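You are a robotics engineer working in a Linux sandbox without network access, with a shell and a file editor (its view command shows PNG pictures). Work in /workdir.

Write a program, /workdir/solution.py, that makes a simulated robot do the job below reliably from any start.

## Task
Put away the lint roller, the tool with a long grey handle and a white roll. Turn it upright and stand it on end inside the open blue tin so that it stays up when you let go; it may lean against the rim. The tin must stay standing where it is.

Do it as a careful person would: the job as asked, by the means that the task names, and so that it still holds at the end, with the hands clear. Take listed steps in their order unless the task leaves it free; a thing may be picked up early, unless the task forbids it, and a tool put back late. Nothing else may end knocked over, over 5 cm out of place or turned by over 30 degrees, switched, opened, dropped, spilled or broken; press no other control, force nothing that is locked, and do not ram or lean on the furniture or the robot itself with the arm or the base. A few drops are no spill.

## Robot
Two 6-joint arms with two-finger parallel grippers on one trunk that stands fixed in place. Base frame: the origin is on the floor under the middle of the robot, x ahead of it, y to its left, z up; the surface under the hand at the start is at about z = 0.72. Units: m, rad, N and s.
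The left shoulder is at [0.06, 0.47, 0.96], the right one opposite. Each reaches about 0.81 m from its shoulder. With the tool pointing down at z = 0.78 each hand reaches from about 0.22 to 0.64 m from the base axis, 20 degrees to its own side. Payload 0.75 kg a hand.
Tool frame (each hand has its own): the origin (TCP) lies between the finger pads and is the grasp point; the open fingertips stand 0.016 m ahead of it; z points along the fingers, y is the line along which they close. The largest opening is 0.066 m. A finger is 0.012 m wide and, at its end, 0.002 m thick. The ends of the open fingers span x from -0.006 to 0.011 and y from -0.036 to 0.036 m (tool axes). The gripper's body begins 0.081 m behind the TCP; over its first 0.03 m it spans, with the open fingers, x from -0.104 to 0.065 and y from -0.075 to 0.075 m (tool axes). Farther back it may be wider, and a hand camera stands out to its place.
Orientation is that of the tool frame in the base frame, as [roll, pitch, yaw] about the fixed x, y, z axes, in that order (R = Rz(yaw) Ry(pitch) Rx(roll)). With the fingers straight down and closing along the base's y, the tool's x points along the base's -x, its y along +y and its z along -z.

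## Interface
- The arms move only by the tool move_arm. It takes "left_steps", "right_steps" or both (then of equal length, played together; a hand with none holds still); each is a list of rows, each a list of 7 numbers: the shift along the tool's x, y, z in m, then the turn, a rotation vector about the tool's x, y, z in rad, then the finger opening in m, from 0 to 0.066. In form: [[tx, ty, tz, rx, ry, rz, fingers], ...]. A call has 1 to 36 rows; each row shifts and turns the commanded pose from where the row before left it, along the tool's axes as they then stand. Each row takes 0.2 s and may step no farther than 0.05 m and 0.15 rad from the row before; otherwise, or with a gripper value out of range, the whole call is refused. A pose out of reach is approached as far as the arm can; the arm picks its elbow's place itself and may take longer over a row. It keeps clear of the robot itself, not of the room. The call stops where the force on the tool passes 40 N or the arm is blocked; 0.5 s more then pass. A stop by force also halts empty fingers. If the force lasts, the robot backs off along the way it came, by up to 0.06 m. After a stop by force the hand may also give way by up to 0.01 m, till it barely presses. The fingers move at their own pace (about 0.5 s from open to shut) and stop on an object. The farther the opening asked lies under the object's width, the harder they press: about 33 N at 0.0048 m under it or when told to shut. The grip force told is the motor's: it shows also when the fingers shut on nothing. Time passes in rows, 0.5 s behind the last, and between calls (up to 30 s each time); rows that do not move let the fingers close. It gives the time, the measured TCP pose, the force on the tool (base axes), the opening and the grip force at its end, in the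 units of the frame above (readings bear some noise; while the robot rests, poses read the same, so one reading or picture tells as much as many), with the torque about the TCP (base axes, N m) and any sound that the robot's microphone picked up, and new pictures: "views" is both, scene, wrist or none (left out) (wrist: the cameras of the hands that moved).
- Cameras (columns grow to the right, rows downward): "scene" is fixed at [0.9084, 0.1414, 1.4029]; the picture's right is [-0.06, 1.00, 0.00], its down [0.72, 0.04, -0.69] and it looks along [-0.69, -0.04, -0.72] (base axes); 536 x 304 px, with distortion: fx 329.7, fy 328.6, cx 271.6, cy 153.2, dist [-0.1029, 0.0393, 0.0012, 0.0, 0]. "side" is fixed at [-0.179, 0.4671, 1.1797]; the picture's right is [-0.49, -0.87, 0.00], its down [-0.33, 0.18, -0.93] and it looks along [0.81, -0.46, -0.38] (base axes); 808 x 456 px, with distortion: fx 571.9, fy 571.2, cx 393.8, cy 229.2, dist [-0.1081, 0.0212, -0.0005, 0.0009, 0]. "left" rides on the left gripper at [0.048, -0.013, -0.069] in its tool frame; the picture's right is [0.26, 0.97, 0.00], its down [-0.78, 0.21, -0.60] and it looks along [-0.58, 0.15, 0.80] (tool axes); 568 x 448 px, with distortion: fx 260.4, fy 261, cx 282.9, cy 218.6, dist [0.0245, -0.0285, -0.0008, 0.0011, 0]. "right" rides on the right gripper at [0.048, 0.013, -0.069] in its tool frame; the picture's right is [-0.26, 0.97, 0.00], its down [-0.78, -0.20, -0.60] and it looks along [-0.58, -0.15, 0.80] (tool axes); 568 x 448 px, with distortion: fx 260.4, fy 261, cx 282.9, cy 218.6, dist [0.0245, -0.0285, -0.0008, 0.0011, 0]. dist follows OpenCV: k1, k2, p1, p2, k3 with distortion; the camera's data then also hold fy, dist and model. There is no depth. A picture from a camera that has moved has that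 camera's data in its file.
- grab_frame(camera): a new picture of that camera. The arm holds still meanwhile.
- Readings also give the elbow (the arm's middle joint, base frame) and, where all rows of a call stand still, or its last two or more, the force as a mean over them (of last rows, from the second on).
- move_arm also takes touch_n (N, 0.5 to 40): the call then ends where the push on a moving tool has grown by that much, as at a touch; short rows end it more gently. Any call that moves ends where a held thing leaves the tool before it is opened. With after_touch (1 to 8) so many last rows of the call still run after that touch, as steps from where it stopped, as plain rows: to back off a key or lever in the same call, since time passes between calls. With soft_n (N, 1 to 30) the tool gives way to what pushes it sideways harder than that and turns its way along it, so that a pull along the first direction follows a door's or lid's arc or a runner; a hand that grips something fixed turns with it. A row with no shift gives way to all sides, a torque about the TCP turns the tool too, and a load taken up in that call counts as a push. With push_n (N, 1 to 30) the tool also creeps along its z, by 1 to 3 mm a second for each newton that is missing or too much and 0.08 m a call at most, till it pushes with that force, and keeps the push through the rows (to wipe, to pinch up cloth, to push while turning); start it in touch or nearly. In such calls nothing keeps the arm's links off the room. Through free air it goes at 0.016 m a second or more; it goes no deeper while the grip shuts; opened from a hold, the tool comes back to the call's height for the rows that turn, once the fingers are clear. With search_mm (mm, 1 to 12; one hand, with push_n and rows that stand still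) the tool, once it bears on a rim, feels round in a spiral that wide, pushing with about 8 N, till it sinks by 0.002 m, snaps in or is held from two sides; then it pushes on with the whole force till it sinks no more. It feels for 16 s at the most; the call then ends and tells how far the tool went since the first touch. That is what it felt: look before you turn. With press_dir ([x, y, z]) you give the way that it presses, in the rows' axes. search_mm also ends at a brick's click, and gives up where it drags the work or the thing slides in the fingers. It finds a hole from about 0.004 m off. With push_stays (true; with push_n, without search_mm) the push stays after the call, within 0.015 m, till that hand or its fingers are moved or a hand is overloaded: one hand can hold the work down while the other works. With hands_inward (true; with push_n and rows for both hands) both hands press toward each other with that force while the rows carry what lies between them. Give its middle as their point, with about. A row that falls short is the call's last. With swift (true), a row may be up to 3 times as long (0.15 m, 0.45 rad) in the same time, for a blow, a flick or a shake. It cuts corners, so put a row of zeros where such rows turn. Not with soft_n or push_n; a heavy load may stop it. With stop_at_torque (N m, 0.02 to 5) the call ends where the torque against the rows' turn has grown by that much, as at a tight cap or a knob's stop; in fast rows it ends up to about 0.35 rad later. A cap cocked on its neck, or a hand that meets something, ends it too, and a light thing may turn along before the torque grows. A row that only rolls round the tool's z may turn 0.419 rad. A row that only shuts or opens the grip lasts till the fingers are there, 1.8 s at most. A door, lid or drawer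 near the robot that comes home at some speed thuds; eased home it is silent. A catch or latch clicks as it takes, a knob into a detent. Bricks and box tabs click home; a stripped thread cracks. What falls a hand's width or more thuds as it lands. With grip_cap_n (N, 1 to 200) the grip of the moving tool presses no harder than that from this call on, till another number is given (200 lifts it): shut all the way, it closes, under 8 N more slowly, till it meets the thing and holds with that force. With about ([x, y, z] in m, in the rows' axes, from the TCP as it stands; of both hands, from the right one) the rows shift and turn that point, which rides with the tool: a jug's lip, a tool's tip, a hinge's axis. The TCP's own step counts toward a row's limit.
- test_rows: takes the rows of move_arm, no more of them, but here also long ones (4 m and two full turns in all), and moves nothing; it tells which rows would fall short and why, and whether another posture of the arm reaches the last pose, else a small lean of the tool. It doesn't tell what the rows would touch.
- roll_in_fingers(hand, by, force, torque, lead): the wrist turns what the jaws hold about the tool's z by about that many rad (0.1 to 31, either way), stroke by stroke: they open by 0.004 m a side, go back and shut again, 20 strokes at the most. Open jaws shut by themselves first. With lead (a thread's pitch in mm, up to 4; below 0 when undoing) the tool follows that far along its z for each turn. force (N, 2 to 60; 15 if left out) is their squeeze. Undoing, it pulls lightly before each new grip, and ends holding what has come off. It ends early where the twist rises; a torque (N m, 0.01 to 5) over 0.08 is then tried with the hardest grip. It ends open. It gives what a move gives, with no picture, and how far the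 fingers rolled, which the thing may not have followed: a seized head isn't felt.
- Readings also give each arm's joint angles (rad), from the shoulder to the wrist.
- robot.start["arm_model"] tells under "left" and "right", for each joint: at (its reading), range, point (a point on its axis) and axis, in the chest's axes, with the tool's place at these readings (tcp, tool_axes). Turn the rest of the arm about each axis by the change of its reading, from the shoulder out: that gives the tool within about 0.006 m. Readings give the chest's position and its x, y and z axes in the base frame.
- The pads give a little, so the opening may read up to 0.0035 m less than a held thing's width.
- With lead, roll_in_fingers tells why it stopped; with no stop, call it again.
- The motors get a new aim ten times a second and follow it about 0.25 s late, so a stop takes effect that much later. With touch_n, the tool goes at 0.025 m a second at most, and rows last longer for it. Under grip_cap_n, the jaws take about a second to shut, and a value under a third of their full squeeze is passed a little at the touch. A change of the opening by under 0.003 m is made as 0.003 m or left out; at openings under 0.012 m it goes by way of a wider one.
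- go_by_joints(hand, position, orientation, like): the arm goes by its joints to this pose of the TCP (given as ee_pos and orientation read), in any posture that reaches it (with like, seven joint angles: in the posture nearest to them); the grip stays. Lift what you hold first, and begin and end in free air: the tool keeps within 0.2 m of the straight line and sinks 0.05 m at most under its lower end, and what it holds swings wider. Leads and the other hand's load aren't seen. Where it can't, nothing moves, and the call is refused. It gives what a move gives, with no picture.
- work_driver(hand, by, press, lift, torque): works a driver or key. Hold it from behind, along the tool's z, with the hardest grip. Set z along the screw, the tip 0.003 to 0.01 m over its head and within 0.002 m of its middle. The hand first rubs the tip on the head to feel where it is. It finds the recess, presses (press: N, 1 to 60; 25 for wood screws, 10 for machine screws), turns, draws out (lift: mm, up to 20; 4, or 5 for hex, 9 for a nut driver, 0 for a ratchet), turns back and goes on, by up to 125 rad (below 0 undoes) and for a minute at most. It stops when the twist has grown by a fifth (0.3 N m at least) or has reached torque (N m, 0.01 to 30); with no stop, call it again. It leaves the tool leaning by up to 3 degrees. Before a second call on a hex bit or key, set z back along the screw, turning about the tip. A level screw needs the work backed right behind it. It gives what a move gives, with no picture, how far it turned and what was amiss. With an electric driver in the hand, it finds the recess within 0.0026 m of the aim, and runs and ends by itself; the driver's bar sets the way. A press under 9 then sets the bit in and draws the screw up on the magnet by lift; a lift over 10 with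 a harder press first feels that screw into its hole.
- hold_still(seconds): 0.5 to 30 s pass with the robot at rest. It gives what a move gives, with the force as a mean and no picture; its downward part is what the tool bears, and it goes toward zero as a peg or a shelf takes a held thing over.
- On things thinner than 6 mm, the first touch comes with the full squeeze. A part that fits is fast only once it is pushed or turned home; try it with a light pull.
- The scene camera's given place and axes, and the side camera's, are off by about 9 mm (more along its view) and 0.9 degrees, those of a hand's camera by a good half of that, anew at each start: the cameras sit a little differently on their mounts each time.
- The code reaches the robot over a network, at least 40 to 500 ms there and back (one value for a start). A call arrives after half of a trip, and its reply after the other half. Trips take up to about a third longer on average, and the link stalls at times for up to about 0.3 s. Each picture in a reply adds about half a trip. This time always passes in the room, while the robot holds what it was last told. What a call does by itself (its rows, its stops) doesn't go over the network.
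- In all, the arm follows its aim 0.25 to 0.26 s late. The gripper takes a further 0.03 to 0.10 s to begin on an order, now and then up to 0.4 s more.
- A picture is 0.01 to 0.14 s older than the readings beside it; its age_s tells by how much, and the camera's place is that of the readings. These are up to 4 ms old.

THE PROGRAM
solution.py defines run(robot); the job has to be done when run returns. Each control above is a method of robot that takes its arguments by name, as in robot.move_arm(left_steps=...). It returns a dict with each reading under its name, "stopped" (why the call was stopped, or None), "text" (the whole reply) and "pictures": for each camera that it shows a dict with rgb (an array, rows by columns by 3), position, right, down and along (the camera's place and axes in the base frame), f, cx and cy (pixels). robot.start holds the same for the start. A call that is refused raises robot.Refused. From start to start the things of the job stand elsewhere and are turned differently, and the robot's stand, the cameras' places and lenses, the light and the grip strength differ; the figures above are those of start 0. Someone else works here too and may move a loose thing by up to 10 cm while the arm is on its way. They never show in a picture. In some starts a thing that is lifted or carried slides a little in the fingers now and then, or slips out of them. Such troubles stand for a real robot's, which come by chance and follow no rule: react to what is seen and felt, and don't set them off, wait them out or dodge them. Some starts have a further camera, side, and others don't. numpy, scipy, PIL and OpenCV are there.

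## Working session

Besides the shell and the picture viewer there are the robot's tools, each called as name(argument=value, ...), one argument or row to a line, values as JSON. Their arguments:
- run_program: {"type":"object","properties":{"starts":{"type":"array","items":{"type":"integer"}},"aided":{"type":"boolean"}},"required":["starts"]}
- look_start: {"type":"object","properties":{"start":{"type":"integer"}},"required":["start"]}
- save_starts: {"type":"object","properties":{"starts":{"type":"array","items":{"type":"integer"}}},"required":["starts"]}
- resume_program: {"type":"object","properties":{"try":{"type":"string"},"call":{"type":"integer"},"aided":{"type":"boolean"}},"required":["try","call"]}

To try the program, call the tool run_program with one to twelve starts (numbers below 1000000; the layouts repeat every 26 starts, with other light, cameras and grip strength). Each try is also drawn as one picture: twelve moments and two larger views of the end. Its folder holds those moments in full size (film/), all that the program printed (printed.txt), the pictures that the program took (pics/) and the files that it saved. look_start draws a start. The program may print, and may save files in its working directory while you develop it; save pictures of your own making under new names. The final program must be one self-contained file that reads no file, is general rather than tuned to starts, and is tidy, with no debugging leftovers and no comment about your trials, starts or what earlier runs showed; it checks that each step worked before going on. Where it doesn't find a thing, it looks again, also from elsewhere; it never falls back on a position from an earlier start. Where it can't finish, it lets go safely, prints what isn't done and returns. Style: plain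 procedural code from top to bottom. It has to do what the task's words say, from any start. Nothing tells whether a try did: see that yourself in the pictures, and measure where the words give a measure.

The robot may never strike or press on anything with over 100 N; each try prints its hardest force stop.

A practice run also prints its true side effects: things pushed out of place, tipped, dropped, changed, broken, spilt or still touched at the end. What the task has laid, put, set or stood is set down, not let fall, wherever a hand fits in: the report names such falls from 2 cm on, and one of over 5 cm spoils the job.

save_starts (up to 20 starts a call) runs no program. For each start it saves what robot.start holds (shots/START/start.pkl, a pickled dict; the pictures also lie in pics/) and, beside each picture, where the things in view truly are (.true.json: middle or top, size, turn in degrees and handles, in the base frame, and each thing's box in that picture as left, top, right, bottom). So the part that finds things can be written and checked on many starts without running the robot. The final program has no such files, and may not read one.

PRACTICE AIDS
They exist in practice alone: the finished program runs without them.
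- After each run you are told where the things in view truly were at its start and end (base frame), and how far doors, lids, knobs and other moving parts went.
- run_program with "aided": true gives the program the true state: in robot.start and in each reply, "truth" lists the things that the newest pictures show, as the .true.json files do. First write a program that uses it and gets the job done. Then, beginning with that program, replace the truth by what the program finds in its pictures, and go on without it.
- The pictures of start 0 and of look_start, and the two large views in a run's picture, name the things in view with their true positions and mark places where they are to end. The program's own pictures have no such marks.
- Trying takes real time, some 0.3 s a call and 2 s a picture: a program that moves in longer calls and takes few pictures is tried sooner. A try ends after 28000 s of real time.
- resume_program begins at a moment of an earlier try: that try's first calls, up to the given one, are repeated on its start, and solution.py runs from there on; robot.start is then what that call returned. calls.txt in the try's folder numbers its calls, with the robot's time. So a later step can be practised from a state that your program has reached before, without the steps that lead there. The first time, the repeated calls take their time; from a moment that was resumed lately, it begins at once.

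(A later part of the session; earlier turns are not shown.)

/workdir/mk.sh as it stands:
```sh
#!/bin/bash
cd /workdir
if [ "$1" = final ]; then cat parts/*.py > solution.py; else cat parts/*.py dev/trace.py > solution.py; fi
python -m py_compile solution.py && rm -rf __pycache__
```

View /workdir/runs/025_start84/film.png

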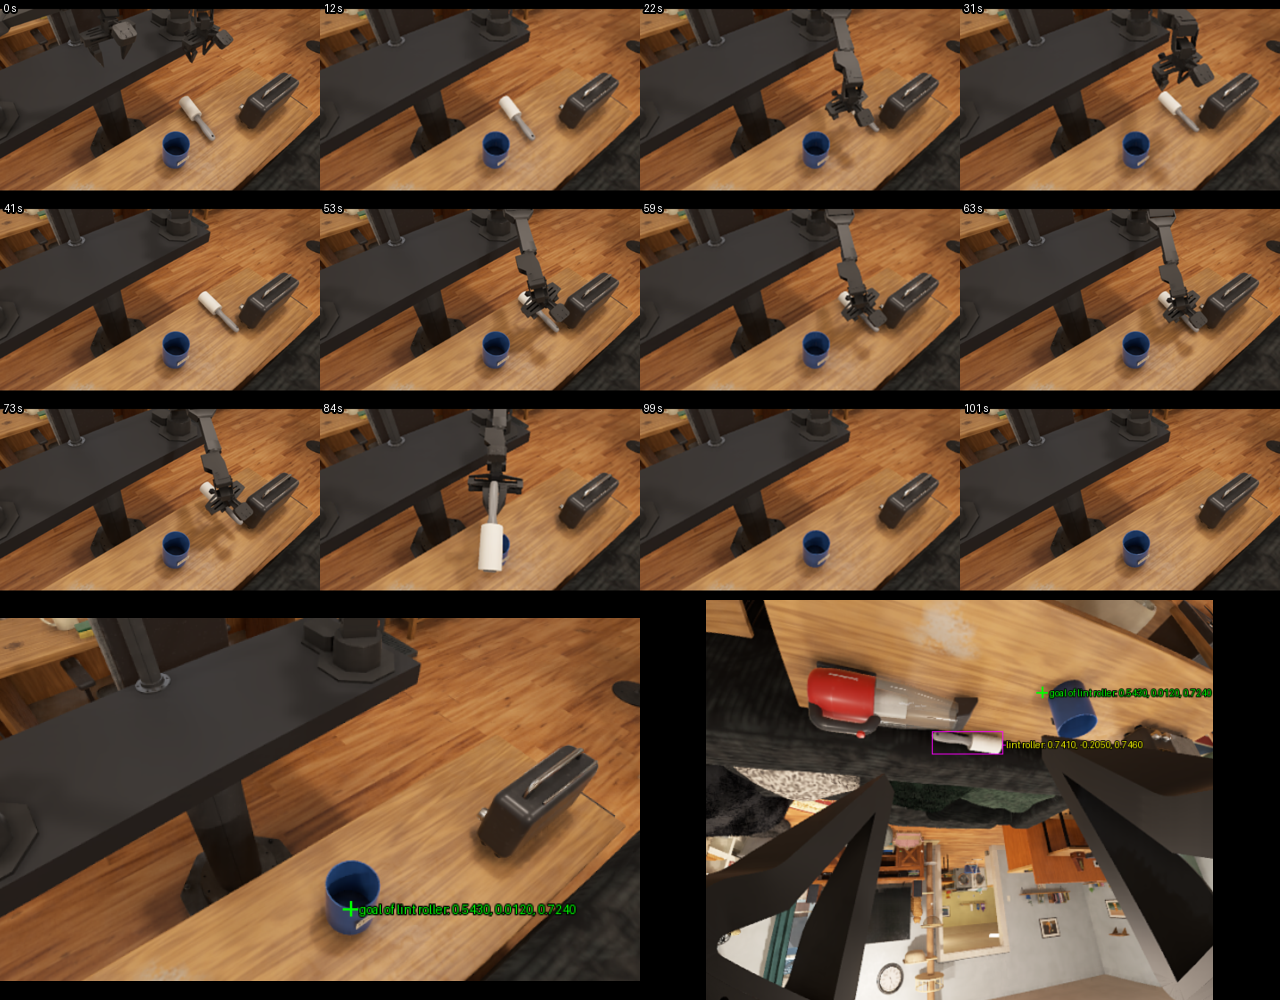

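```bash
cd /workdir && cut -c1-220 runs/025_start84/calls.txt; ls runs/025_start84/film runs/025_start84/pics | tr '\n' ' '; python dev/story.py runs/025_*
```

```text
1 3.5 s move_arm
2 5.7 s move_arm
3 7.4 s move_arm
4 11.9 s move_arm
5 13.0 s hold_still
6 13.2 s grab_frame
7 13.5 s grab_frame
8 13.7 s grab_frame
9 14.0 s grab_frame
10 21.9 s move_arm
11 23.0 s move_arm
12 24.2 s hold_still
13 24.3 s grab_frame
14 24.6 s grab_frame
15 24.8 s grab_frame
16 29.4 s move_arm
17 31.4 s move_arm
18 33.7 s move_arm
19 39.6 s move_arm
20 40.7 s hold_still
21 40.9 s grab_frame
22 41.1 s grab_frame
23 41.4 s grab_frame
24 41.6 s grab_frame
25 48.1 s move_arm
26 51.2 s move_arm
27 52.4 s hold_still
28 52.5 s grab_frame
29 52.8 s grab_frame
30 53.0 s grab_frame
31 55.2 s move_arm
32 57.5 s move_arm
33 58.6 s hold_still
34 58.8 s grab_frame
35 59.0 s grab_frame
36 59.3 s grab_frame
37 61.5 s move_arm
38 62.7 s hold_still
39 62.9 s grab_frame
40 63.1 s grab_frame
41 63.4 s grab_frame
42 65.6 s move_arm
43 66.7 s move_arm
44 68.4 s move_arm
45 71.2 s move_arm
46 72.4 s hold_still
47 72.6 s grab_frame
48 72.8 s grab_frame
49 73.1 s grab_frame
50 79.0 s move_arm
51 84.2 s move_arm
52 86.8 s move_arm
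53 91.0 s move_arm
54 92.4 s move_arm
55 98.7 s move_arm
56 99.8 s hold_still
57 100.0 s grab_frame
58 100.2 s grab_frame
59 100.5 s grab_frame
60 100.8 s grab_frame
runs/025_start84/film: 00_0s.png 01_12s.png 02_22s.png 03_31s.png 04_41s.png 05_53s.png 06_59s.png 07_63s.png 08_73s.png 09_84s.png 10_99s.png 11_101s.png  runs/025_start84/pics: 000_left.json 000_left.png 000_right.json 000_right.png 000_scene.json 000_scene.png 000_side.json 000_side.png 008_left.json 008_left.png 009_right.json 009_right.png 010_scene.json 010_scene.png 011_side.json 011_side.png 016_left.json 016_left.png 017_scene.json 017_scene.png 018_side.json 018_side.png 026_left.json 026_left.png 027_right.json 027_right.png 028_scene.json 028_scene.png 029_side.json 029_side.png 034_left.json 034_left.png 035_scene.json 035_scene.png 036_side.json 036_side.png 041_left.json 041_left.png 042_scene.json 042_scene.png 043_side.json 043_side.png 046_left.json 046_left.png 047_scene.json 047_scene.png 048_side.json 048_side.png 055_right.json 055_right.png 056_scene.json 056_scene.png 057_side.json 057_side.png 069_left.json 069_left.png 070_right.json 070_right.png 071_scene.json 071_scene.png 072_side.json 072_side.png == runs/025_start74
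   
   005 survey tin [ 0.45  -0.067] roller [0.526 0.089] -149
   013_l 
   022 survey tin [ 0.45  -0.067] roller [0.491 0.052] -151
   030_l 037_l 042_l 051_r 061_r 067_r 073_r 078_r 083_r 
   094 survey tin [ 0.447 -0.065] roller not lying 
== runs/025_start75
   
   005 survey tin [0.557 0.014] roller [0.422 0.064] -100
   013_l 
   022 survey tin [0.558 0.014] roller [0.48  0.132] -102
   030_l 037_l 042_l 051_r 061_r 066_r 071_r 077_r 082_r 
   093 survey tin [0.557 0.02 ] roller not lying 
== runs/025_start76
   
   005 survey tin [ 0.445 -0.071] roller [0.523 0.136] -42
   013_l 
   022 survey tin [ 0.446 -0.071] roller [0.585 0.152] -46
   032_l 039_l 044_l 053_r 060_r 071_r 076_r 081_r 086_r 091_r 
   102 survey tin [ 0.448 -0.068] roller not lying 
== runs/025_start78
   
   005 survey tin [0.563 0.041] roller [0.45  0.185] -178
   013_l 
   022 survey tin [0.566 0.041] roller [0.499 0.123] -177
   030_l 036_l 041_l 051_r 061_r 066_r 
   081 survey tin [0.564 0.042] roller [0.552 0.254] 55
   089_l 095_l 100_l 109_r 117_r 122_r 127_r 132_r 137_r 
   147 survey tin [0.568 0.04 ] roller not lying 
== runs/025_start79
   
   005 survey tin [ 0.58  -0.023] roller [0.444 0.208] -34
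   013_l 020_l 025_l 035_r 047_r 053_r 059_r 065_r 071_r 
   082 survey tin [ 0.582 -0.02 ] roller not lying 
== runs/025_start80
   
   005 survey tin [ 0.423 -0.07 ] roller [0.461 0.322] -90
   013_l 
   022 survey tin [ 0.424 -0.069] roller [0.401 0.361] -85
   030_l 036_l 041_l 050_r 059_r 065_r 070_r 075_r 080_r 
   093 survey tin [ 0.429 -0.069] roller not lying 
== runs/025_start81
   
   005 survey tin [ 0.393 -0.043] roller [0.566 0.061] 4
   013_l 020_l 025_l 034_r 041_r 051_r 057_r 063_r 069_r 074_r 
   088 survey tin [ 0.396 -0.046] roller not lying 
== runs/025_start82
   
   005 survey tin [ 0.396 -0.012] roller [0.521 0.252] 98
   013_l 020_l 025_l 034_r 043_r 048_r 055_r 061_r 066_r 
   078 survey tin [ 0.4  -0.01] roller not lying 
== runs/025_start83
   
   005 survey tin [0.484 0.084] roller [0.453 0.246] 34
   013_l 020_l 025_l 035_r 047_r 053_r 058_r 064_r 070_r 075_r 
   087 survey tin [0.486 0.085] roller not lying 
== runs/025_start84
   
   008 survey tin [0.547 0.004] roller [0.488 0.18 ] 167
   016_l 
   026 survey tin [0.548 0.003] roller [0.525 0.271] 172
   034_l 041_l 046_l 055_r 
   069 survey tin [0.544 0.008] roller [ 0.743 -0.206] 84
== runs/025_start85
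   
   005 survey tin [ 0.462 -0.074] roller [0.54  0.184] 118
   013_l 020_l 025_l 031_l 040_r 050_r 056_r 061_r 066_r 071_r 
   082 survey tin [ 0.47  -0.069] roller not lying 
== runs/025_start86
   
   005 survey tin [ 0.401 -0.02 ] roller [0.596 0.209] -108
   015_l 022_l 028_l 037_r 048_r 054_r 060_r 066_r 072_r 
   083 survey tin [ 0.401 -0.017] roller not lying 
```

```bash
cd /workdir && python - <<'EOF'
from PIL import Image
d='runs/025_start84/'
fs=['film/08_73s.png','film/09_84s.png','pics/055_right.png','pics/057_side.png','pics/056_scene.png','pics/046_left.png']
ims=[Image.open(d+f).convert('RGB').resize((760,int(760*Image.open(d+f).size[1]/Image.open(d+f).size[0]))) for f in fs]
W=Image.new('RGB',(1520,430+600+600))
for im,xy in zip(ims,[(0,0),(760,0),(0,430),(760,430),(0,1030),(760,1030)]): W.paste(im,xy)
W.save('dev/o84.png')
EOF
python dev/t_pics.py runs/025_start84 47 2>&1 | cut -c1-260; cat dev/trace.py
```

```text
left [ 4.8  5.9  1.5 -0.1  0.1 -0.1]
right [ 3.  -2.3  0.2  0.1  0.  -0. ]
008_left.png survey [382.  206.3 744.5] [122. 130. 131.  95.] left (0.132, np.float64(0.13962634015954636), 1) 0.0 3.445951489112749
      [None, (array([ 44.,   0., 112.]), array([416.1, 286.4, 745.6]))]
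016_left.png tcp [515.  174.4 808.2] end [416.1 286.4 745.6] [ 44.   0. 112.] tin [550.2   4.7 720.1] err [ 1.3 -0.4  0.9  0.1 -2.2  0.2] miss [-31.3  98.6  60.8] j [-32.2  53.8  52.3  -2.2  80.6 -18.6] to [-21.4  59.3  55.   -2.8  75.6 -12.7]
026_left.png survey [415.8 289.7 745.6] [115. 108. 131. 114.] left (0.132, np.float64(0.0), 1) 0.3490658503988659 7.9111031485123995
      [(array([ 69.,  85., 115.]), array([415.3, 286. , 746.4])), (array([ 68.,  85., 116.]), array([415.2, 286. , 746.1]))]
034_left.png tcp [549.  248.7 808.3] end [415.3 286.  746.4] [ 69.  85. 115.] tin [545.7   3.6 719.9] err [ 4.  -2.2  1.  -0.6 -1.7  1. ] miss [ 5.3 -2.2 60.8] j [-31.1  52.5  56.8  18.7  78.7 -28.1] to [-29.3  57.3  60.   19.2  72.9 -27.8]
      [(array([ 67.,  72., 113.]), array([414.9, 287.9, 746.7])), (array([ 67.,  72., 113.]), array([414.7, 288. , 746.2]))]
041_left.png tcp [544.7 262.2 771.5] end [414.9 287.9 746.7] [ 67.  72. 113.] tin [545.7   5.1 720. ] err [ 3.6 -2.7  1.  -0.4 -1.2  0.9] miss [ 0.6  0.8 22.4] j [-30.   55.3  59.   18.9  75.8 -27.2] to [-29.1  56.7  61.1  19.4  71.9 -28. ]
      [(array([ 58.,  74., 100.]), array([414.7, 288.8, 747. ])), (array([ 58.,  73., 100.]), array([414.5, 288.9, 746.2]))]
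046_left.png tcp [546.3 273.4 751.1] end [414.7 288.8 747. ] [ 58.  74. 100.] tin [545.1   5.7 720. ] err [ 3.3 -3.3  1.2 -0.3 -1.6  0.7] miss [ 1.2 -1.2 -0.1] j [-28.9  56.2  61.3  19.3  71.9 -28.1] to [-28.9  56.8  60.8  19.   72.3 -27.6]
Traceback (most recent call last):
  File "/workdir/dev/t_pics.py", line 40, in <module>
    print(name,'survey',roller['place']*1e3,roller['seen'],plan['hand'],plan['shape'],plan['sideways'],plan['cost'])
                                                           ~~~~^^^^^^^^
KeyError: 'hand'


# ================= development tracing (not part of the final program)
import pickle as _pk, time as _time
np.set_printoptions(precision=3, suppress=True, linewidth=220)
_NOSIDE = False
_LOG, _OUT = [], []
def _say(*a): _OUT.append(' '.join(str(x) for x in a))
class _Spy:
    def __init__(s, r): s.r = r; s.start = dict(r.start, pictures={c: p for c, p in r.start['pictures'].items() if c != 'side' or not _NOSIDE}); s.Refused = r.Refused; s.keep('start', {}, r.start); s.truth = {}
    def keep(s, name, kw, rep):
        d = {k: v for k, v in rep.items() if k != 'pictures'}
        d['pictures'] = {c: {k: v for k, v in p.items() if k != 'rgb'} for c, p in rep.get('pictures', {}).items()}
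        _LOG.append((name, kw, d))
    def __getattr__(s, name):
        def f(**kw):
            rep = getattr(s.r, name)(**kw); s.keep(name, kw, rep)
            for t in rep.get('truth') or []: s.truth[t['name']] = t
            if rep.get('stopped'): _say('   !! STOP', rep['stopped'][:200])
            if 'out of reach' in rep['text']: _say('   !! SHORT', [l for l in rep['text'].split('\n') if 'out of reach' in l])
            return rep
        return f
_S = {}
def _wrap(name, after):
    f = globals()[name]
    def g(*a, **k):
        pre = _S.get('state') and {h: joints_read(_S['state']['reading'], h) for h in SIDE}
        t0 = _time.process_time(); r = f(*a, **k); after(r, pre, _time.process_time() - t0, *a, **k); return r
    globals()[name] = g
def _hd(): return '#%d %.1f' % (len(_LOG) - 1, _LOG[-1][2].get('clock', 0))
def _a_travel(r, pre, dt, state, hand, target, pace):
    now = joints_read(state['reading'], hand); p = tool_read(state['reading'], hand)
    _say(_hd(), 'travel', hand[0], 'to', arm_pose(hand, target)[0], 'dp', np.round(1000 * (p[0] - arm_pose(hand, target)[0])), 'way', target - pre[hand], 'lead', np.round(1000 * (state['aim'][hand] - now)), 'F %.0f' % np.linalg.norm(state['reading'][hand + '_wrist_force']), 'st %.3f' % np.linalg.norm(wrist_from_shoulder(hand, *p)), 'gap', state['reading'][hand + '_finger_gap'], 'j5', state['reading'][hand + '_joint angles'][4])
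def _tr(): 
    t = _S['state']['robot'].truth; r = t.get('lint roller'); n = t.get('pegs tin')
    return ('TRUE c', r['centre'], 'yaw', r.get('yaw'), 'tilt', r.get('tilt'), 'tin', n and n['centre']) if r else ()
def _rol(r): return ('c', r['place'] + 0.1085 * r['axes'][:, 2], 'ax', r['axes'][:, 2], 'seen', r['seen']) if r else ('None',)
def _a_survey(r, pre, dt, state): _say(_hd(), 'survey %.1fs' % dt, 'tin', r[1] and (r[1]['place'], r[1]['seen']), *_rol(r[2]), *_tr(), 'mounts', list(state['mount']))
def _a_best(r, pre, dt, fits): _S['best'] = r; _S['all'] = [f[2]['seen'] if f[2] else None for f in fits]
def _a_lying(r, pre, dt, state, hand, roller): _say(_hd(), 'lying %.1fs' % dt, *_rol(r[0]), 'err', r[0] and np.round(r[1] * [1e3, 1e3, 1e3, 57, 57, 57], 1), 'all', _S['all'], *_tr())
def _a_held(r, pre, dt, state, hand, grip, enough=30):
    v, tin, rol = _S['best']
    _say(_hd(), 'held %.1fs' % dt, 'grip', r[1], 'end-foot', tin and rol and np.round(1000 * (rol['place'] - tin['place'])), *_rol(rol), 'tin', tin and (tin['place'], tin['seen']), 'all', _S['all'], *_tr())
def _a_plan(r, pre, dt, room, roller, failed): _say('plan %.1fs' % dt, 'cost %.1f' % r['cost'], *([r['hand'], 'shape', np.array(r['shape']) * [1, 57.3, 1], 'side %.0f' % np.degrees(r['sideways']), 'twist %.2f' % r['twist'], 'direct', r['direct'], 'failed', len(failed)] if 'hand' in r else []))
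def _a_fing(r, pre, dt, state, hand, opening): _say(_hd(), 'fingers', hand, opening, state['reading'][hand + '_finger_gap'], state['reading'][hand + '_grip_force'])
def _a_cal(r, pre, dt, state, *a): _S['state'] = state
for _n, _f in dict(turn_joints=_a_travel, survey=_a_survey, best_roller=_a_best, see_lying=_a_lying, see_held=_a_held, make_plan=_a_plan, set_fingers=_a_fing, calibrate=_a_cal).items(): _wrap(_n, _f)
_run = run
def run(robot):
    _LOG.clear(); _OUT.clear(); _S.clear()
    try: _run(_Spy(robot))
    finally:
        open('trace.txt', 'w').write('\n'.join(_OUT) + '\n'); _pk.dump(_LOG, open('log.pkl', 'wb'))
```

View /workdir/dev/o84.png

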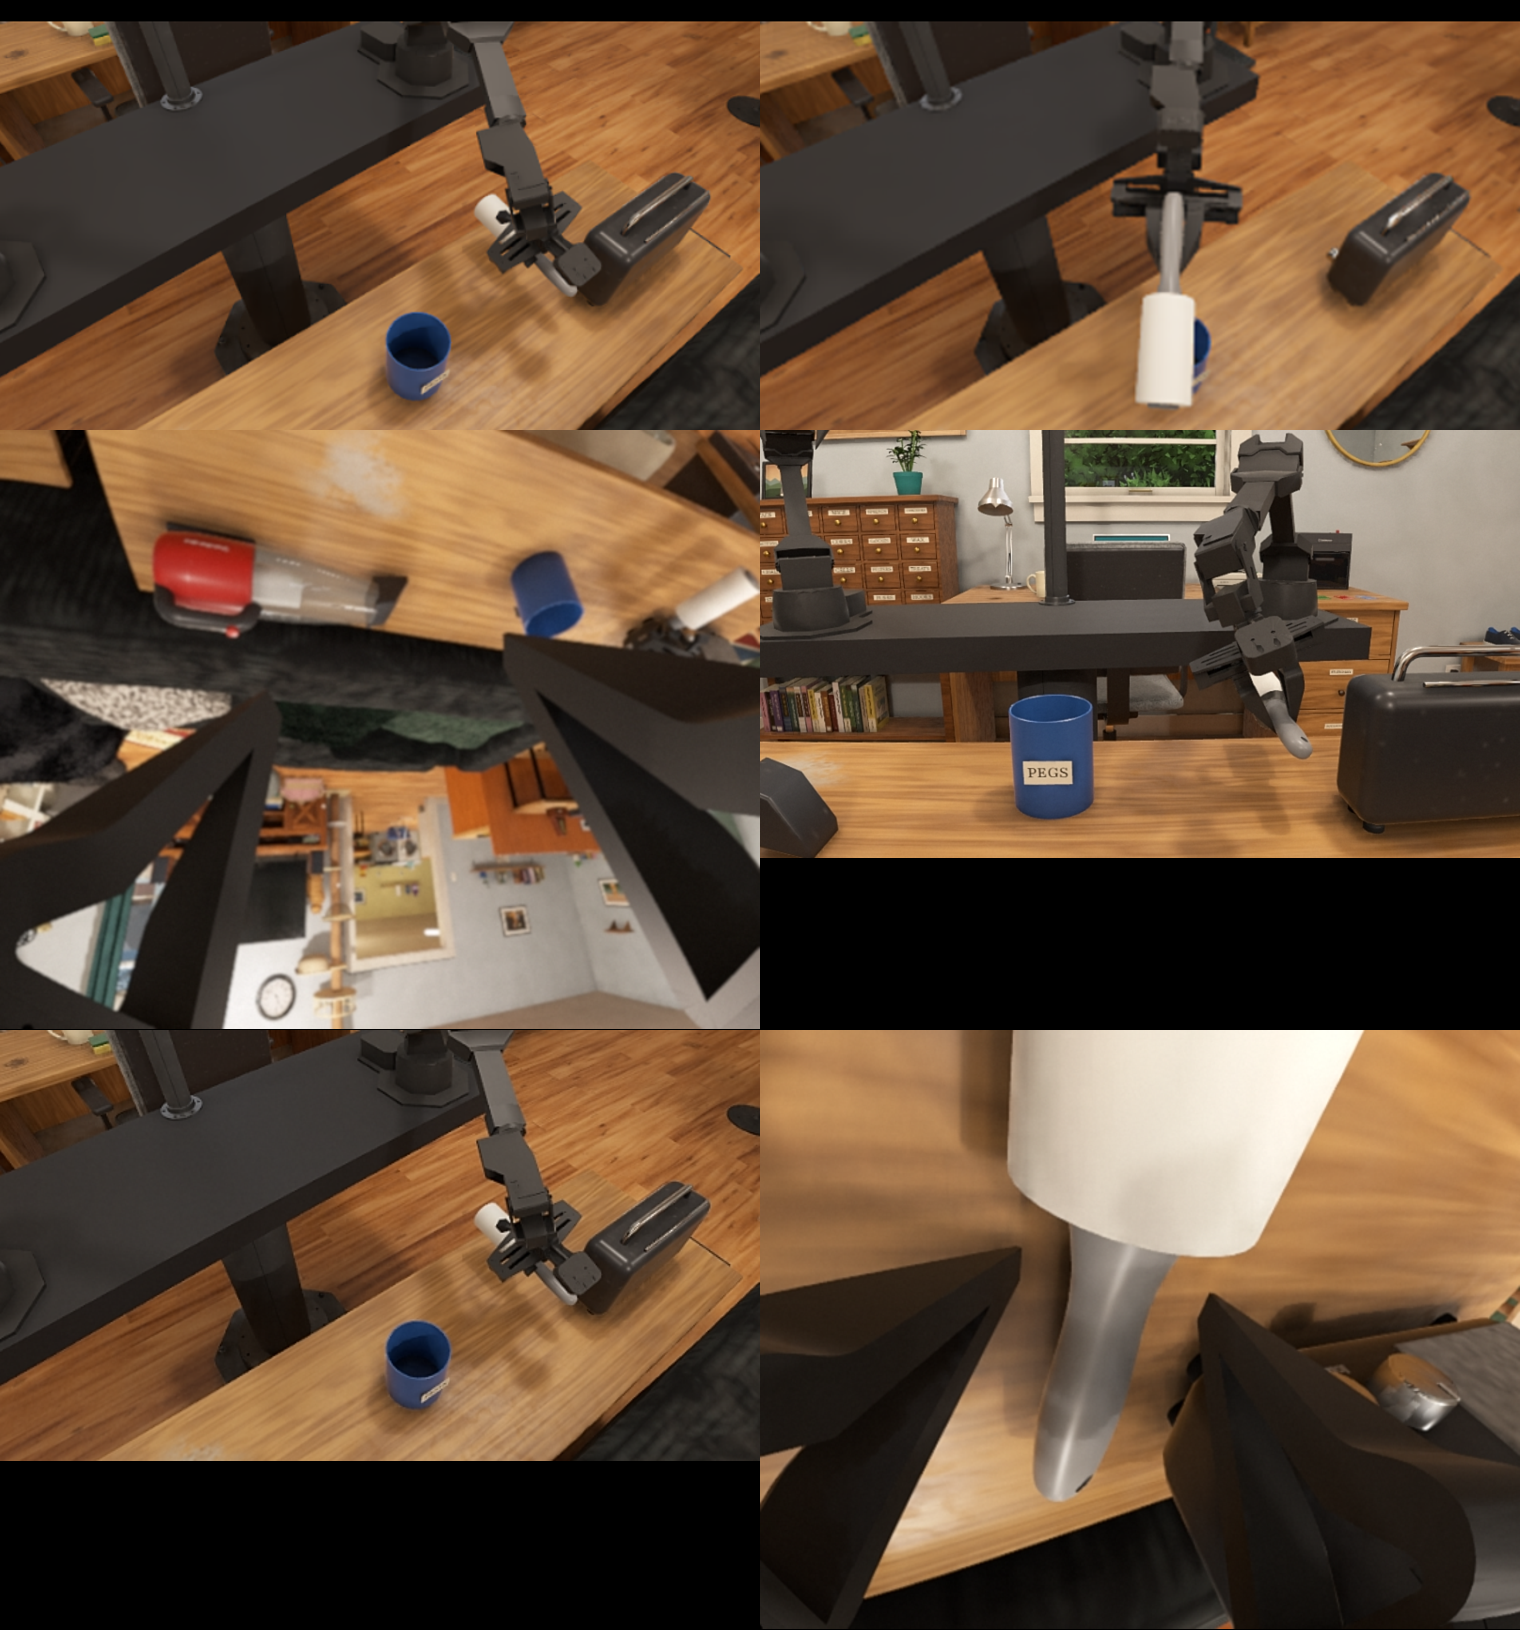

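```bash
cd /workdir && ./mk.sh && cat runs/025_start84/pics/000_scene.json runs/025_start84/pics/000_side.json | tr -d '\n '
```

```text
{"position":[0.7493,-0.2271,1.424],"right":[0.6471,0.7624,0.0],"down":[0.5893,-0.5002,-0.6345],"along":[-0.4837,0.4106,-0.7729],"f":331.5,"cx":271.6,"cy":153.2,"fy":330.4,"dist":[-0.1029,0.0393,0.0012,0.0,0],"model":"radial","age_s":0.037}{"position":[1.1017,0.0314,1.021],"right":[0.1114,0.9938,0.0],"down":[0.222,-0.0249,-0.9747],"along":[-0.9687,0.1086,-0.2234],"f":564.1,"cx":393.8,"cy":229.2,"fy":563.4,"dist":[-0.1081,0.0212,-0.0005,0.0009,0],"model":"radial","age_s":0.015}
```

run_program(
  starts=[84],
  aided=true,
)

```text
start 84: the program ran to its end; ended at 213 s after 131 calls; force stops 1, the hardest at 42 N; side effects: none; picture: runs/026_start84/film.png
truly, at the start (base frame, m): lint roller middle [0.49, 0.184, 0.746], turned 167.0 degrees; tin pegs top [0.545, 0.008, 0.724], turned 85.0 degrees; radio tuning knob middle [0.582, 0.348, 0.776], turned to 0.0 degrees (shut 0.0, open 270.0); radio volume knob middle [0.586, 0.394, 0.776], turned to 0.0 degrees (shut 0.0, open 270.0); radio middle [0.641, 0.442, 0.816], turned -94.0 degrees; pegs tin middle [0.545, 0.008, 0.775], turned 85.0 degrees
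truly, at the end (base frame, m): lint roller middle [0.548, 0.005, 0.832], turned 132.0 degrees; tin pegs top [0.545, 0.008, 0.724], turned 85.0 degrees
truly, parts that move: radio tuning knob turns from 0 (shut) to 270 (open) degrees: 0 at the start, 0 to 0 on the way, 0 at the end; radio volume knob turns from 0 (shut) to 270 (open) degrees: 0 at the start, 0 to 0 on the way, 0 at the end; hand vacuum power button slides from 0 (shut) to 2 (open) mm: -0 at the start, -0 to -0 on the way, -0 at the end
The lint roller stands in the tin.
```

```bash
cd /workdir && cut -c1-330 runs/026_start84/trace.txt
```

```text
#1 3.5 travel l to [0.253 0.365 1.16 ] dp [-6.  5.  5.] way [ 0.072 -0.834  0.132  0.     0.2    0.571] lead [-15.   1.  -4.  12.  10. -17.] F 11 st 0.395 gap 0.066 j5 0.012
#2 5.7 travel r to [ 0.299 -0.11   1.154] dp [-2. -2.  9.] way [-0.108 -0.237 -0.003 -0.001  0.148 -0.198] lead [ -4. -15. -11.  -3.  12.  -7.] F 9 st 0.573 gap 0.066 j5 0.005
#3 7.4 travel r to [ 0.311 -0.092  1.094] dp [-2. -3.  5.] way [-0.001  0.031  0.193 -0.001 -0.195 -0.003] lead [-3. 26. -8. -2. -2. -4.] F 8 st 0.550 gap 0.066 j5 0.003
#4 11.7 travel r to [ 0.253 -0.365  1.16 ] dp [-5. -9.  7.] way [-0.483 -0.998  0.842 -0.003 -0.245 -0.89 ] lead [ 61.   4.   1. -46.  -6.  52.] F 12 st 0.396 gap 0.066 j5 0.042
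#9 0.0 survey 0.7s tin (array([0.547, 0.005, 0.719]), array([83., 83., 74., 84.])) c [0.488 0.182 0.746] ax [ 0.973 -0.229  0.013] seen [123. 127. 131.  96.] TRUE c [0.49, 0.184, 0.746] yaw 167.0 tilt 0 tin [0.545, 0.008, 0.775] mounts ['left', 'right']
plan 0.3s cost 3.5 left shape [0.132 8.001 1.   ] side 0 twist -0.32 direct True failed 0
#10 21.6 travel l to [0.508 0.179 0.807] dp [ 2. -3.  1.] way [-0.079  1.662 -0.939 -0.03  -0.083 -0.34 ] lead [-1. -2.  4. -2. -6. -3.] F 28 st 0.562 gap 0.066 j5 0.044
#11 22.7 travel l to [0.513 0.176 0.807] dp [ 2. -1.  1.] way [ 0.003  0.021 -0.041  0.002  0.028  0.001] lead [ 2. -2.  5. -1. -4.  3.] F 29 st 0.568 gap 0.066 j5 0.038
#15 0.0 lying 0.5s c [0.487 0.18  0.746] ax [ 0.974 -0.225  0.008] seen [ 79. 117.  98.] err [ 2.4 -1.1 -3.1 -0.4 -1.1  1. ] all [array([ 79., 117.,  98.]), array([ 79., 117.,  98.])] TRUE c [0.49, 0.184, 0.746] yaw 167.0 tilt 0 tin [0.545, 0.008, 0.775]
#16 26.7 fingers left 0.052000000000000005 0.052 0.1
#17 28.8 travel l to [0.51  0.176 0.773] dp [-1. -2. -3.] way [-0.002  0.054  0.014 -0.008 -0.042  0.019] lead [  2.  -2.  19.  -5. -10.   9.] F 6 st 0.568 gap 0.052 j5 0.045
#21 0.0 lying 0.6s c [0.488 0.181 0.747] ax [ 0.975 -0.224  0.005] seen [75. 93. 84.] err [ 2.3 -2.  -2.4 -0.4 -0.9  0.8] all [array([75., 93., 84.]), array([74., 93., 86.])] TRUE c [0.49, 0.184, 0.746] yaw 167.0 tilt 0 tin [0.545, 0.008, 0.775]
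#21 0.0 fingers left 0.052000000000000005 0.052 0.0
#22 32.9 travel l to [0.511 0.178 0.747] dp [-2. -0. -2.] way [ 0.008  0.033  0.014 -0.001 -0.049  0.004] lead [ 6.  7.  7. -6.  0.  2.] F 8 st 0.565 gap 0.052 j5 0.045
#26 0.0 lying 0.5s c [0.488 0.182 0.747] ax [ 0.975 -0.223  0.001] seen [59. 84. 52.] err [ 2.4 -2.5 -2.4 -0.  -0.2  0.8] all [array([59., 84., 52.]), array([60., 84.,  0.])] TRUE c [0.49, 0.184, 0.746] yaw 167.0 tilt 0 tin [0.545, 0.008, 0.775]
#27 36.9 fingers left 0.033 0.033 0.0
#28 38.2 travel l to [0.511 0.179 0.745] dp [2. 0. 0.] way [ 0.006 -0.007  0.008 -0.001 -0.014  0.   ] lead [  1. -40.  13.  -0.  -9.  -2.] F 32 st 0.564 gap 0.033 j5 0.051
#29 39.9 fingers left 0 0.0205 28.4
#30 42.7 travel l to [0.512 0.179 0.806] dp [3. 1. 1.] way [ 0.    -0.101 -0.014  0.002  0.113 -0.007] lead [ -0. -45.   2.  -1.  -2.   2.] F 11 st 0.567 gap 0.0205 j5 0.045
#34 0.0 held 0.7s grip (array([0.13 , 0.004, 0.022]), array([-0.981, -0.033, -0.191])) end-foot [-160.  206.   83.] c [0.493 0.186 0.809] ax [ 0.964 -0.26   0.055] seen [104.  79.  33.] tin (array([0.548, 0.008, 0.72 ]), array([83., 74., 82.])) all [array([104.,  79.,  33.]), array([104.,  79.,  33.]), array([104.,  79.,  33.])]
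#35 50.1 travel l to [0.527 0.121 1.049] dp [-1.  2.  3.] way [-0.084 -0.45   0.064  0.025 -0.218  0.098] lead [ -4. -39.   7.   2. -18.  -1.] F 18 st 0.560 gap 0.0238 j5 0.019
#36 54.7 travel l to [0.55  0.003 1.016] dp [ 0. -2.  0.] way [-0.126  0.074  0.478  0.019 -1.462  0.175] lead [ -1.  -0.  15.  17. -20. -17.] F 8 st 0.491 gap 0.023 j5 0.014
#37 58.6 travel r to [ 0.368 -0.169  0.999] dp [-2.  1.  1.] way [ 0.338  0.615  0.229 -0.042 -1.107  0.056] lead [ -7.   8.   6.  23.  -7. -23.] F 8 st 0.341 gap 0.066 j5 -0.028
#41 0.0 held 0.8s grip (array([ 0.052, -0.016,  0.147]), array([-0.343,  0.021, -0.939])) end-foot [  84. -108.  217.] c [ 0.571 -0.038  0.993] ax [-0.602  0.612  0.513] seen [ 19. 119.  29.] tin (array([0.552, 0.004, 0.72 ]), array([76., 27., 84.])) all [array([ 7., 50.,  6.]), array([ 19., 119.,  29.]), array([ 6., 63., 15.])]
#42 65.3 travel r to [ 0.253 -0.365  1.16 ] dp [-8. -5.  7.] way [-0.284 -0.572 -0.236  0.028  1.108 -0.028] lead [ 16.   8. -18. -14.   4.  19.] F 8 st 0.396 gap 0.066 j5 0.019
#43 73.2 travel l to [0.549 0.065 1.124] dp [ 1.  1. -1.] way [ 0.075 -0.12  -0.471  0.     1.082 -1.145] lead [  2. -46.   6.   3. -13.  -5.] F 12 st 0.562 gap 0.0225 j5 0.012
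#45 82.0 travel l to [0.54  0.149 0.949] dp [ 0. -0. -0.] way [ 0.113  0.291 -0.158 -0.029  0.595 -1.685] lead [ -0.  -0.  -1.   6.  -4. -13.] F 30 st 0.579 gap 0.0225 j5 0.051
#49 0.0 held 0.8s grip (array([ 0.055, -0.008,  0.142]), array([-0.241,  0.022, -0.97 ])) end-foot [43. 89. 97.] c [0.566 0.125 0.917] ax [-0.264  0.287  0.921] seen [ 22. 109.  79.] tin (array([0.552, 0.006, 0.72 ]), array([77., 74., 84.])) all [array([ 21., 108.,  51.]), array([ 22., 104.,  82.]), array([ 22., 109.,  79.])] TR
#50 87.9 travel l to [0.56  0.138 0.887] dp [-1.  1. -5.] way [ 0.     0.108  0.009  0.008 -0.147  0.004] lead [ -0.  -8.  16.   4. -19.   3.] F 21 st 0.579 gap 0.0225 j5 0.042
#54 0.0 held 0.8s grip (array([ 0.055, -0.009,  0.141]), array([-0.244,  0.023, -0.97 ])) end-foot [64. 79. 32.] c [0.586 0.116 0.851] ax [-0.282  0.287  0.915] seen [ 22. 103.  82.] tin (array([0.553, 0.007, 0.72 ]), array([79., 74., 84.])) all [array([ 22., 103.,  82.]), array([ 22., 103.,  82.]), array([ 22., 103.,  82.])] TR
#55 92.2 travel l to [0.554 0.144 0.858] dp [ 3. -0.  1.] way [ 0.003  0.011  0.054 -0.001 -0.036  0.005] lead [  1.   2.  21.   5. -10.   2.] F 27 st 0.575 gap 0.0225 j5 0.044
#56 95.1 travel l to [0.55  0.155 0.909] dp [ 1. -1. -1.] way [ 0.012 -0.089 -0.003 -0.004  0.099  0.02 ] lead [  1. -43.  -2.   2.   2.   6.] F 13 st 0.576 gap 0.0225 j5 0.054
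#57 98.4 travel l to [0.543 0.161 0.843] dp [ 6. -3. 15.] way [-0.002  0.003  0.216  0.006 -0.219  0.002] lead [-0. 20. 27.  6. -9. -1.] F 24 st 0.554 gap 0.0225 j5 0.051
#58 100.8 travel l to [0.526 0.178 0.829] dp [ 8. -5. 26.] way [ 0.009 -0.053  0.194 -0.001 -0.103  0.01 ] lead [ 2.  6. 35. 12.  6. -6.] F 19 st 0.528 gap 0.0222 j5 0.059
   !! STOP stopped in row 11 (left hand): the force on the tool passed its limit at 42 N (the readings are from after the stop); the commanded pose is now the measured one
#59 103.5 travel l to [0.505 0.202 0.786] dp [ 23. -21.  66.] way [ 0.02   0.019  0.214 -0.004 -0.167  0.025] lead [0. 0. 0. 0. 0. 0.] F 16 st 0.510 gap 0.022 j5 0.079
#60 105.2 fingers left 0.052000000000000005 0.052 0.1
#60 105.2 fingers left 0.052000000000000005 0.052 0.1
#61 109.2 travel l to [0.513 0.197 0.939] dp [ 3. -0.  9.] way [ 0.012 -0.172 -0.011  0.004  0.183 -0.003] lead [  3. -23.  -5.   0.  10.  -3.] F 8 st 0.512 gap 0.052 j5 0.066
#62 110.6 travel l to [0.515 0.196 0.948] dp [-1.  1.  0.] way [ 0. -0. -0. -0.  0.  0.] lead [  1. -23.  -3.   0.  -0.  -3.] F 11 st 0.513 gap 0.066 j5 0.066
#63 118.0 travel l to [0.253 0.365 1.16 ] dp [-8.  4.  8.] way [ 0.018 -1.174  0.586  0.066  0.356  2.756] lead [ 18.  13.  -2. -11.  10.  11.] F 12 st 0.395 gap 0.066 j5 -0.014
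#68 0.0 survey 0.7s tin (array([0.546, 0.004, 0.72 ]), array([84., 74., 73., 84.])) c [0.511 0.209 0.746] ax [-0.631  0.776  0.002] seen [122. 114. 123.  98.] TRUE c [0.508, 0.216, 0.746] yaw -51.0 tilt 0 tin [0.545, 0.008, 0.775] mounts ['left', 'right']
plan 0.4s cost 1.7 left shape [ 0.132 16.001  1.   ] side 0 twist -2.58 direct True failed 0
#69 128.8 travel l to [0.495 0.228 0.806] dp [4. 1. 1.] way [ 0.052  1.328 -0.251 -0.198 -0.79  -2.581] lead [-3. 11. -3.  6. -1. -7.] F 17 st 0.450 gap 0.066 j5 0.195
#70 129.9 travel l to [0.495 0.228 0.806] dp [4. 1. 8.] way [-0.007 -0.002  0.007  0.011  0.006 -0.003] lead [ -8. -19.   5.   8.   9.  -4.] F 19 st 0.449 gap 0.066 j5 0.187
#74 0.0 lying 0.4s c [0.512 0.211 0.746] ax [-0.631  0.776  0.003] seen [ 89. 123. 103.] err [ 2.  -3.1 -4.2  0.5  0.6 -0.4] all [array([ 89., 123., 103.]), array([ 89., 123., 103.])] TRUE c [0.508, 0.216, 0.746] yaw -51.0 tilt 0 tin [0.545, 0.008, 0.775]
#75 133.8 fingers left 0.052000000000000005 0.052 0.1
#76 136.1 travel l to [0.494 0.234 0.774] dp [ 4. -3.  6.] way [ 0.006  0.072  0.035 -0.037 -0.095  0.049] lead [ 5. 13. 13. -6. -3. 10.] F 7 st 0.443 gap 0.052 j5 0.22
#80 0.0 lying 0.4s c [0.513 0.212 0.747] ax [-0.632  0.775  0.007] seen [ 80. 120.  92.] err [ 1.6 -3.6 -3.1  0.7  0.8 -0.6] all [array([ 80., 120.,  92.]), array([ 80., 120.,  91.])] TRUE c [0.508, 0.216, 0.746] yaw -51.0 tilt 0 tin [0.545, 0.008, 0.775]
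#80 0.0 fingers left 0.052000000000000005 0.052 0.0
#81 140.5 travel l to [0.495 0.235 0.748] dp [ 1.  0. -0.] way [ 0.005  0.069  0.003 -0.023 -0.051  0.031] lead [ 2. 12. 12.  3.  3. -1.] F 8 st 0.442 gap 0.052 j5 0.251
#85 0.0 lying 0.5s c [0.513 0.213 0.747] ax [-0.629  0.777  0.012] seen [ 56. 100.  79.] err [ 0.8 -3.6 -2.6  0.5  0.4 -0.6] all [array([ 56., 100.,  79.]), array([ 56., 100.,  77.])] TRUE c [0.508, 0.216, 0.746] yaw -51.0 tilt 0 tin [0.545, 0.008, 0.775]
#86 144.4 fingers left 0.033 0.033 0.2
#87 145.5 travel l to [0.496 0.236 0.746] dp [ 3. -1.  2.] way [ 0.     0.006 -0.015  0.017  0.023 -0.01 ] lead [ 2. 12. -6.  5.  7. -3.] F 18 st 0.446 gap 0.033 j5 0.236
#88 147.1 fingers left 0 0.0215 28.7
#89 150.2 travel l to [0.499 0.236 0.808] dp [ 4. -0.  6.] way [-0.    -0.133 -0.006  0.045  0.135 -0.054] lead [ -1. -29.  -3.  -1.   1.  -8.] F 10 st 0.449 gap 0.0215 j5 0.19
#93 0.0 held 0.7s grip (array([0.133, 0.004, 0.039]), array([-0.957, -0.031, -0.29 ])) end-foot [ 40. 119.  95.] c [0.521 0.211 0.815] ax [-0.613  0.79  -0.   ] seen [83. 80. 83.] tin (array([0.547, 0.006, 0.72 ]), array([80., 75., 81.])) all [array([83., 80., 83.]), array([83., 82., 83.]), array([83., 82., 83.])] TRUE c [0.513,
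#94 156.2 travel l to [0.53  0.192 0.961] dp [-0.  1.  3.] way [-0.065 -0.171 -0.212  0.09   0.178  0.441] lead [ -4. -31. -10.   1.   4.   5.] F 10 st 0.489 gap 0.0215 j5 0.098
#96 166.7 travel l to [0.546 0.003 1.024] dp [ 1. -1.  4.] way [-0.259  0.158 -0.05   0.098 -0.909  2.092] lead [ -3.   4.   1.  34. -10. -44.] F 20 st 0.500 gap 0.0215 j5 0.031
#97 170.5 travel r to [ 0.367 -0.171  1.   ] dp [-2. -1. -8.] way [ 0.297  0.613  0.234 -0.023 -1.106  0.026] lead [ 0.  0. -3.  4. -1. -4.] F 7 st 0.336 gap 0.066 j5 -0.009
#101 0.0 held 0.7s grip (array([ 0.128, -0.01 ,  0.043]), array([-0.961, -0.032, -0.273])) end-foot [ -6. -14. 173.] c [ 0.543 -0.013  1.002] ax [-0.005 -0.018  1.   ] seen [ 85. 117.  55.] tin (array([0.549, 0.003, 0.72 ]), array([77., 65., 83.])) all [array([77., 99., 54.]), array([ 85., 117.,  55.]), array([ 82., 115.,  55.])
#102 175.3 travel l to [0.554 0.018 0.989] dp [ 1. -1.  3.] way [ 0.027  0.033  0.089  0.094 -0.132 -0.11 ] lead [  2.   5.  16. -28. -17.  27.] F 8 st 0.486 gap 0.0215 j5 -0.033
#106 0.0 held 0.8s grip (array([ 0.127, -0.012,  0.044]), array([-0.96 , -0.03 , -0.279])) end-foot [  1.  -3. 138.] c [0.55  0.    0.967] ax [-0.004  0.008  1.   ] seen [ 82. 119.  77.] tin (array([0.55 , 0.003, 0.72 ]), array([75., 63., 84.])) all [array([ 82., 119.,  77.]), array([ 81., 119.,  77.]), array([ 81., 119.,  77.])
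#107 180.5 travel l to [0.555 0.019 0.942] dp [ 2.  1. -0.] way [ 0.001  0.079  0.04  -0.033 -0.11   0.034] lead [ -0.   2.  17.  -8. -15.   7.] F 7 st 0.479 gap 0.0208 j5 -0.003
#111 0.0 held 0.8s grip (array([ 0.127, -0.015,  0.045]), array([-0.959, -0.011, -0.284])) end-foot [-0. -0. 88.] c [0.551 0.004 0.916] ax [0.008 0.019 1.   ] seen [ 79. 118.  68.] tin (array([0.55 , 0.002, 0.72 ]), array([66., 65., 74.])) all [array([ 79., 118.,  68.]), array([ 79., 116.,  68.]), array([ 79., 116.,  68.])] TRUE
#112 185.6 travel l to [0.556 0.019 0.892] dp [ 0.  1. -5.] way [-0.001  0.1    0.002  0.012 -0.095  0.009] lead [ -1.  -3.  17.   7. -17.  -6.] F 9 st 0.479 gap 0.0205 j5 0.002
#116 0.0 held 0.7s grip (array([ 0.128, -0.017,  0.044]), array([-0.962, -0.006, -0.273])) end-foot [-2.  4. 31.] c [0.549 0.002 0.86 ] ax [ 0.015 -0.016  1.   ] seen [68. 90. 64.] tin (array([ 0.55, -0.  ,  0.72]), array([71., 64., 75.])) all [array([68., 90., 64.]), array([68., 90., 64.]), array([68., 90., 64.])] TRUE c [0.545
#117 190.3 travel l to [0.557 0.018 0.859] dp [ 3. -2.  6.] way [-0.001  0.073 -0.013  0.002 -0.083 -0.004] lead [ -3.   6.   3.  -4. -20.  -1.] F 16 st 0.484 gap 0.0205 j5 -0.009
#121 0.0 held 0.7s grip (array([ 0.128, -0.016,  0.045]), array([-0.962, -0.006, -0.272])) end-foot [ 4. -4.  8.] c [ 0.554 -0.002  0.837] ax [-0.01  0.01  1.  ] seen [55. 82. 54.] tin (array([0.551, 0.001, 0.72 ]), array([70., 65., 80.])) all [array([55., 82., 54.]), array([59., 81., 55.]), array([59., 81., 55.])] TRUE c [0.548
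#122 194.7 fingers left 0.066 0.066 0.1
#122 194.7 fingers left 0.066 0.066 0.1
#123 199.0 travel l to [0.495 0.075 0.888] dp [ 1. -2.  8.] way [ 0.    -0.249  0.429  0.002 -0.181 -0.002] lead [ -1. -27.  14.   4. -11.  -1.] F 18 st 0.396 gap 0.066 j5 -0.003
#124 202.7 travel l to [0.477 0.158 1.031] dp [-1.  3.  7.] way [ 0.095 -0.515 -0.002 -0.001  0.853  0.005] lead [ -3. -17.   7.  49.   6. -50.] F 16 st 0.395 gap 0.066 j5 0.044
#125 207.0 travel l to [0.253 0.365 1.16 ] dp [-6.  6.  9.] way [ 0.137 -0.754 -0.009  0.044  1.282 -0.047] lead [ -7.   6. -12.   3.  13.  -2.] F 4 st 0.397 gap 0.066 j5 -0.002
#126 210.8 travel r to [ 0.253 -0.365  1.16 ] dp [-7. -2.  3.] way [-0.277 -0.577 -0.254  0.009  1.113 -0.009] lead [ -7.   1. -26.   1.   8.  -1.] F 9 st 0.394 gap 0.066 j5 0.003
#131 0.0 survey 0.7s tin (array([0.548, 0.008, 0.72 ]), array([79., 68., 67., 80.])) c [0.551 0.004 0.829] ax [-0.007 -0.     1.   ] seen [48. 21. 55. 55.] TRUE c [0.548, 0.005, 0.832] yaw 132.0 tilt 90 tin [0.545, 0.008, 0.775] mounts ['left', 'right']
```

View /workdir/runs/026_start84/film.png

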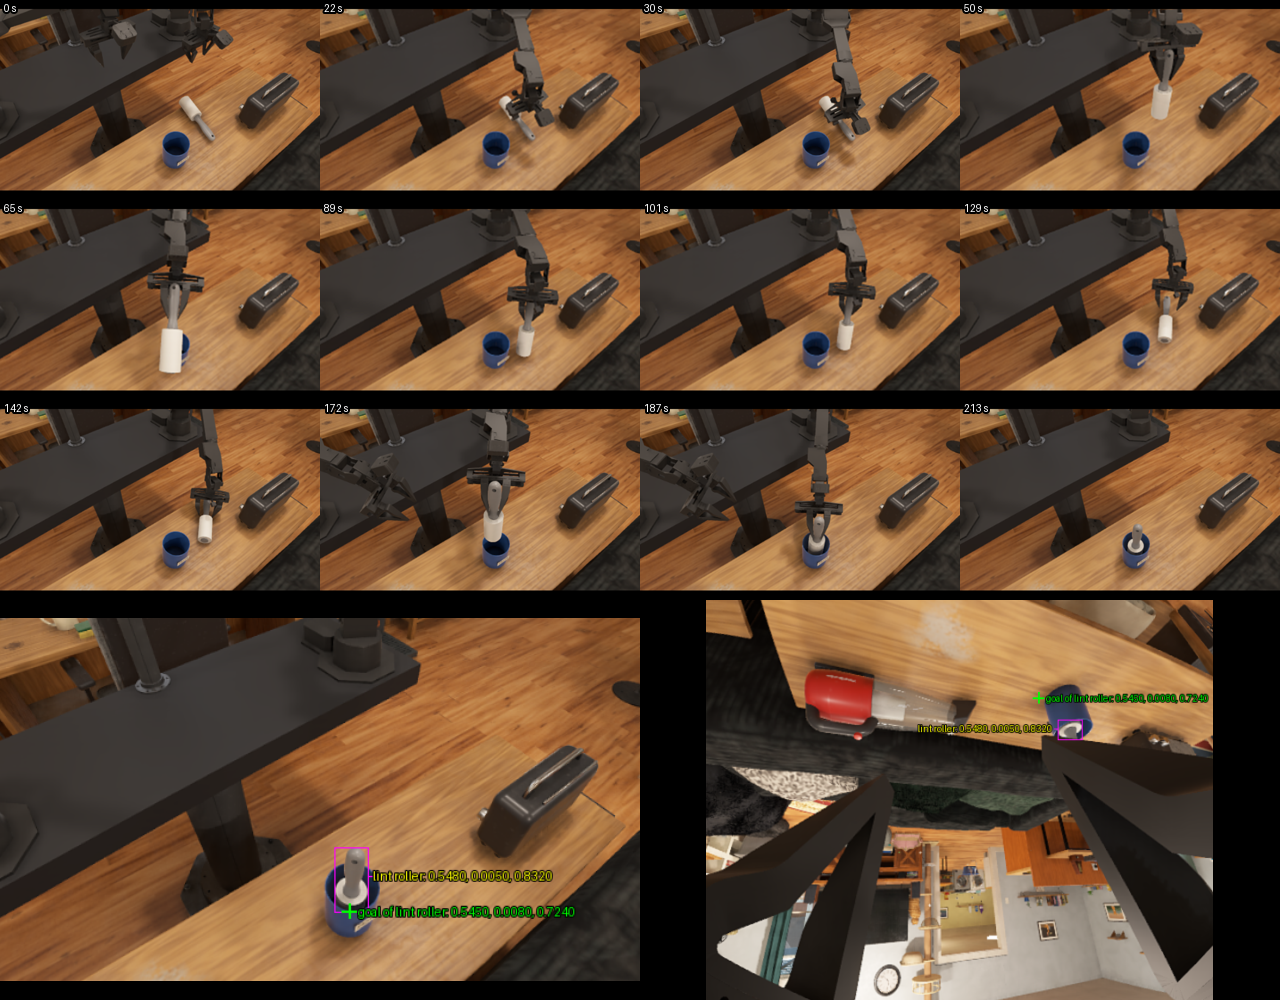

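```bash
cd /workdir && cat > solution.py <<'EOF'
def run(robot):
    s=robot.start
    print(s['text'])
    for c in ('left','right','scene','side'):
        r=robot.grab_frame(camera=c)
        print([t for t in r.get('truth') or [] if 'roller' in t['name']])
EOF
```

```text
(no output)
```

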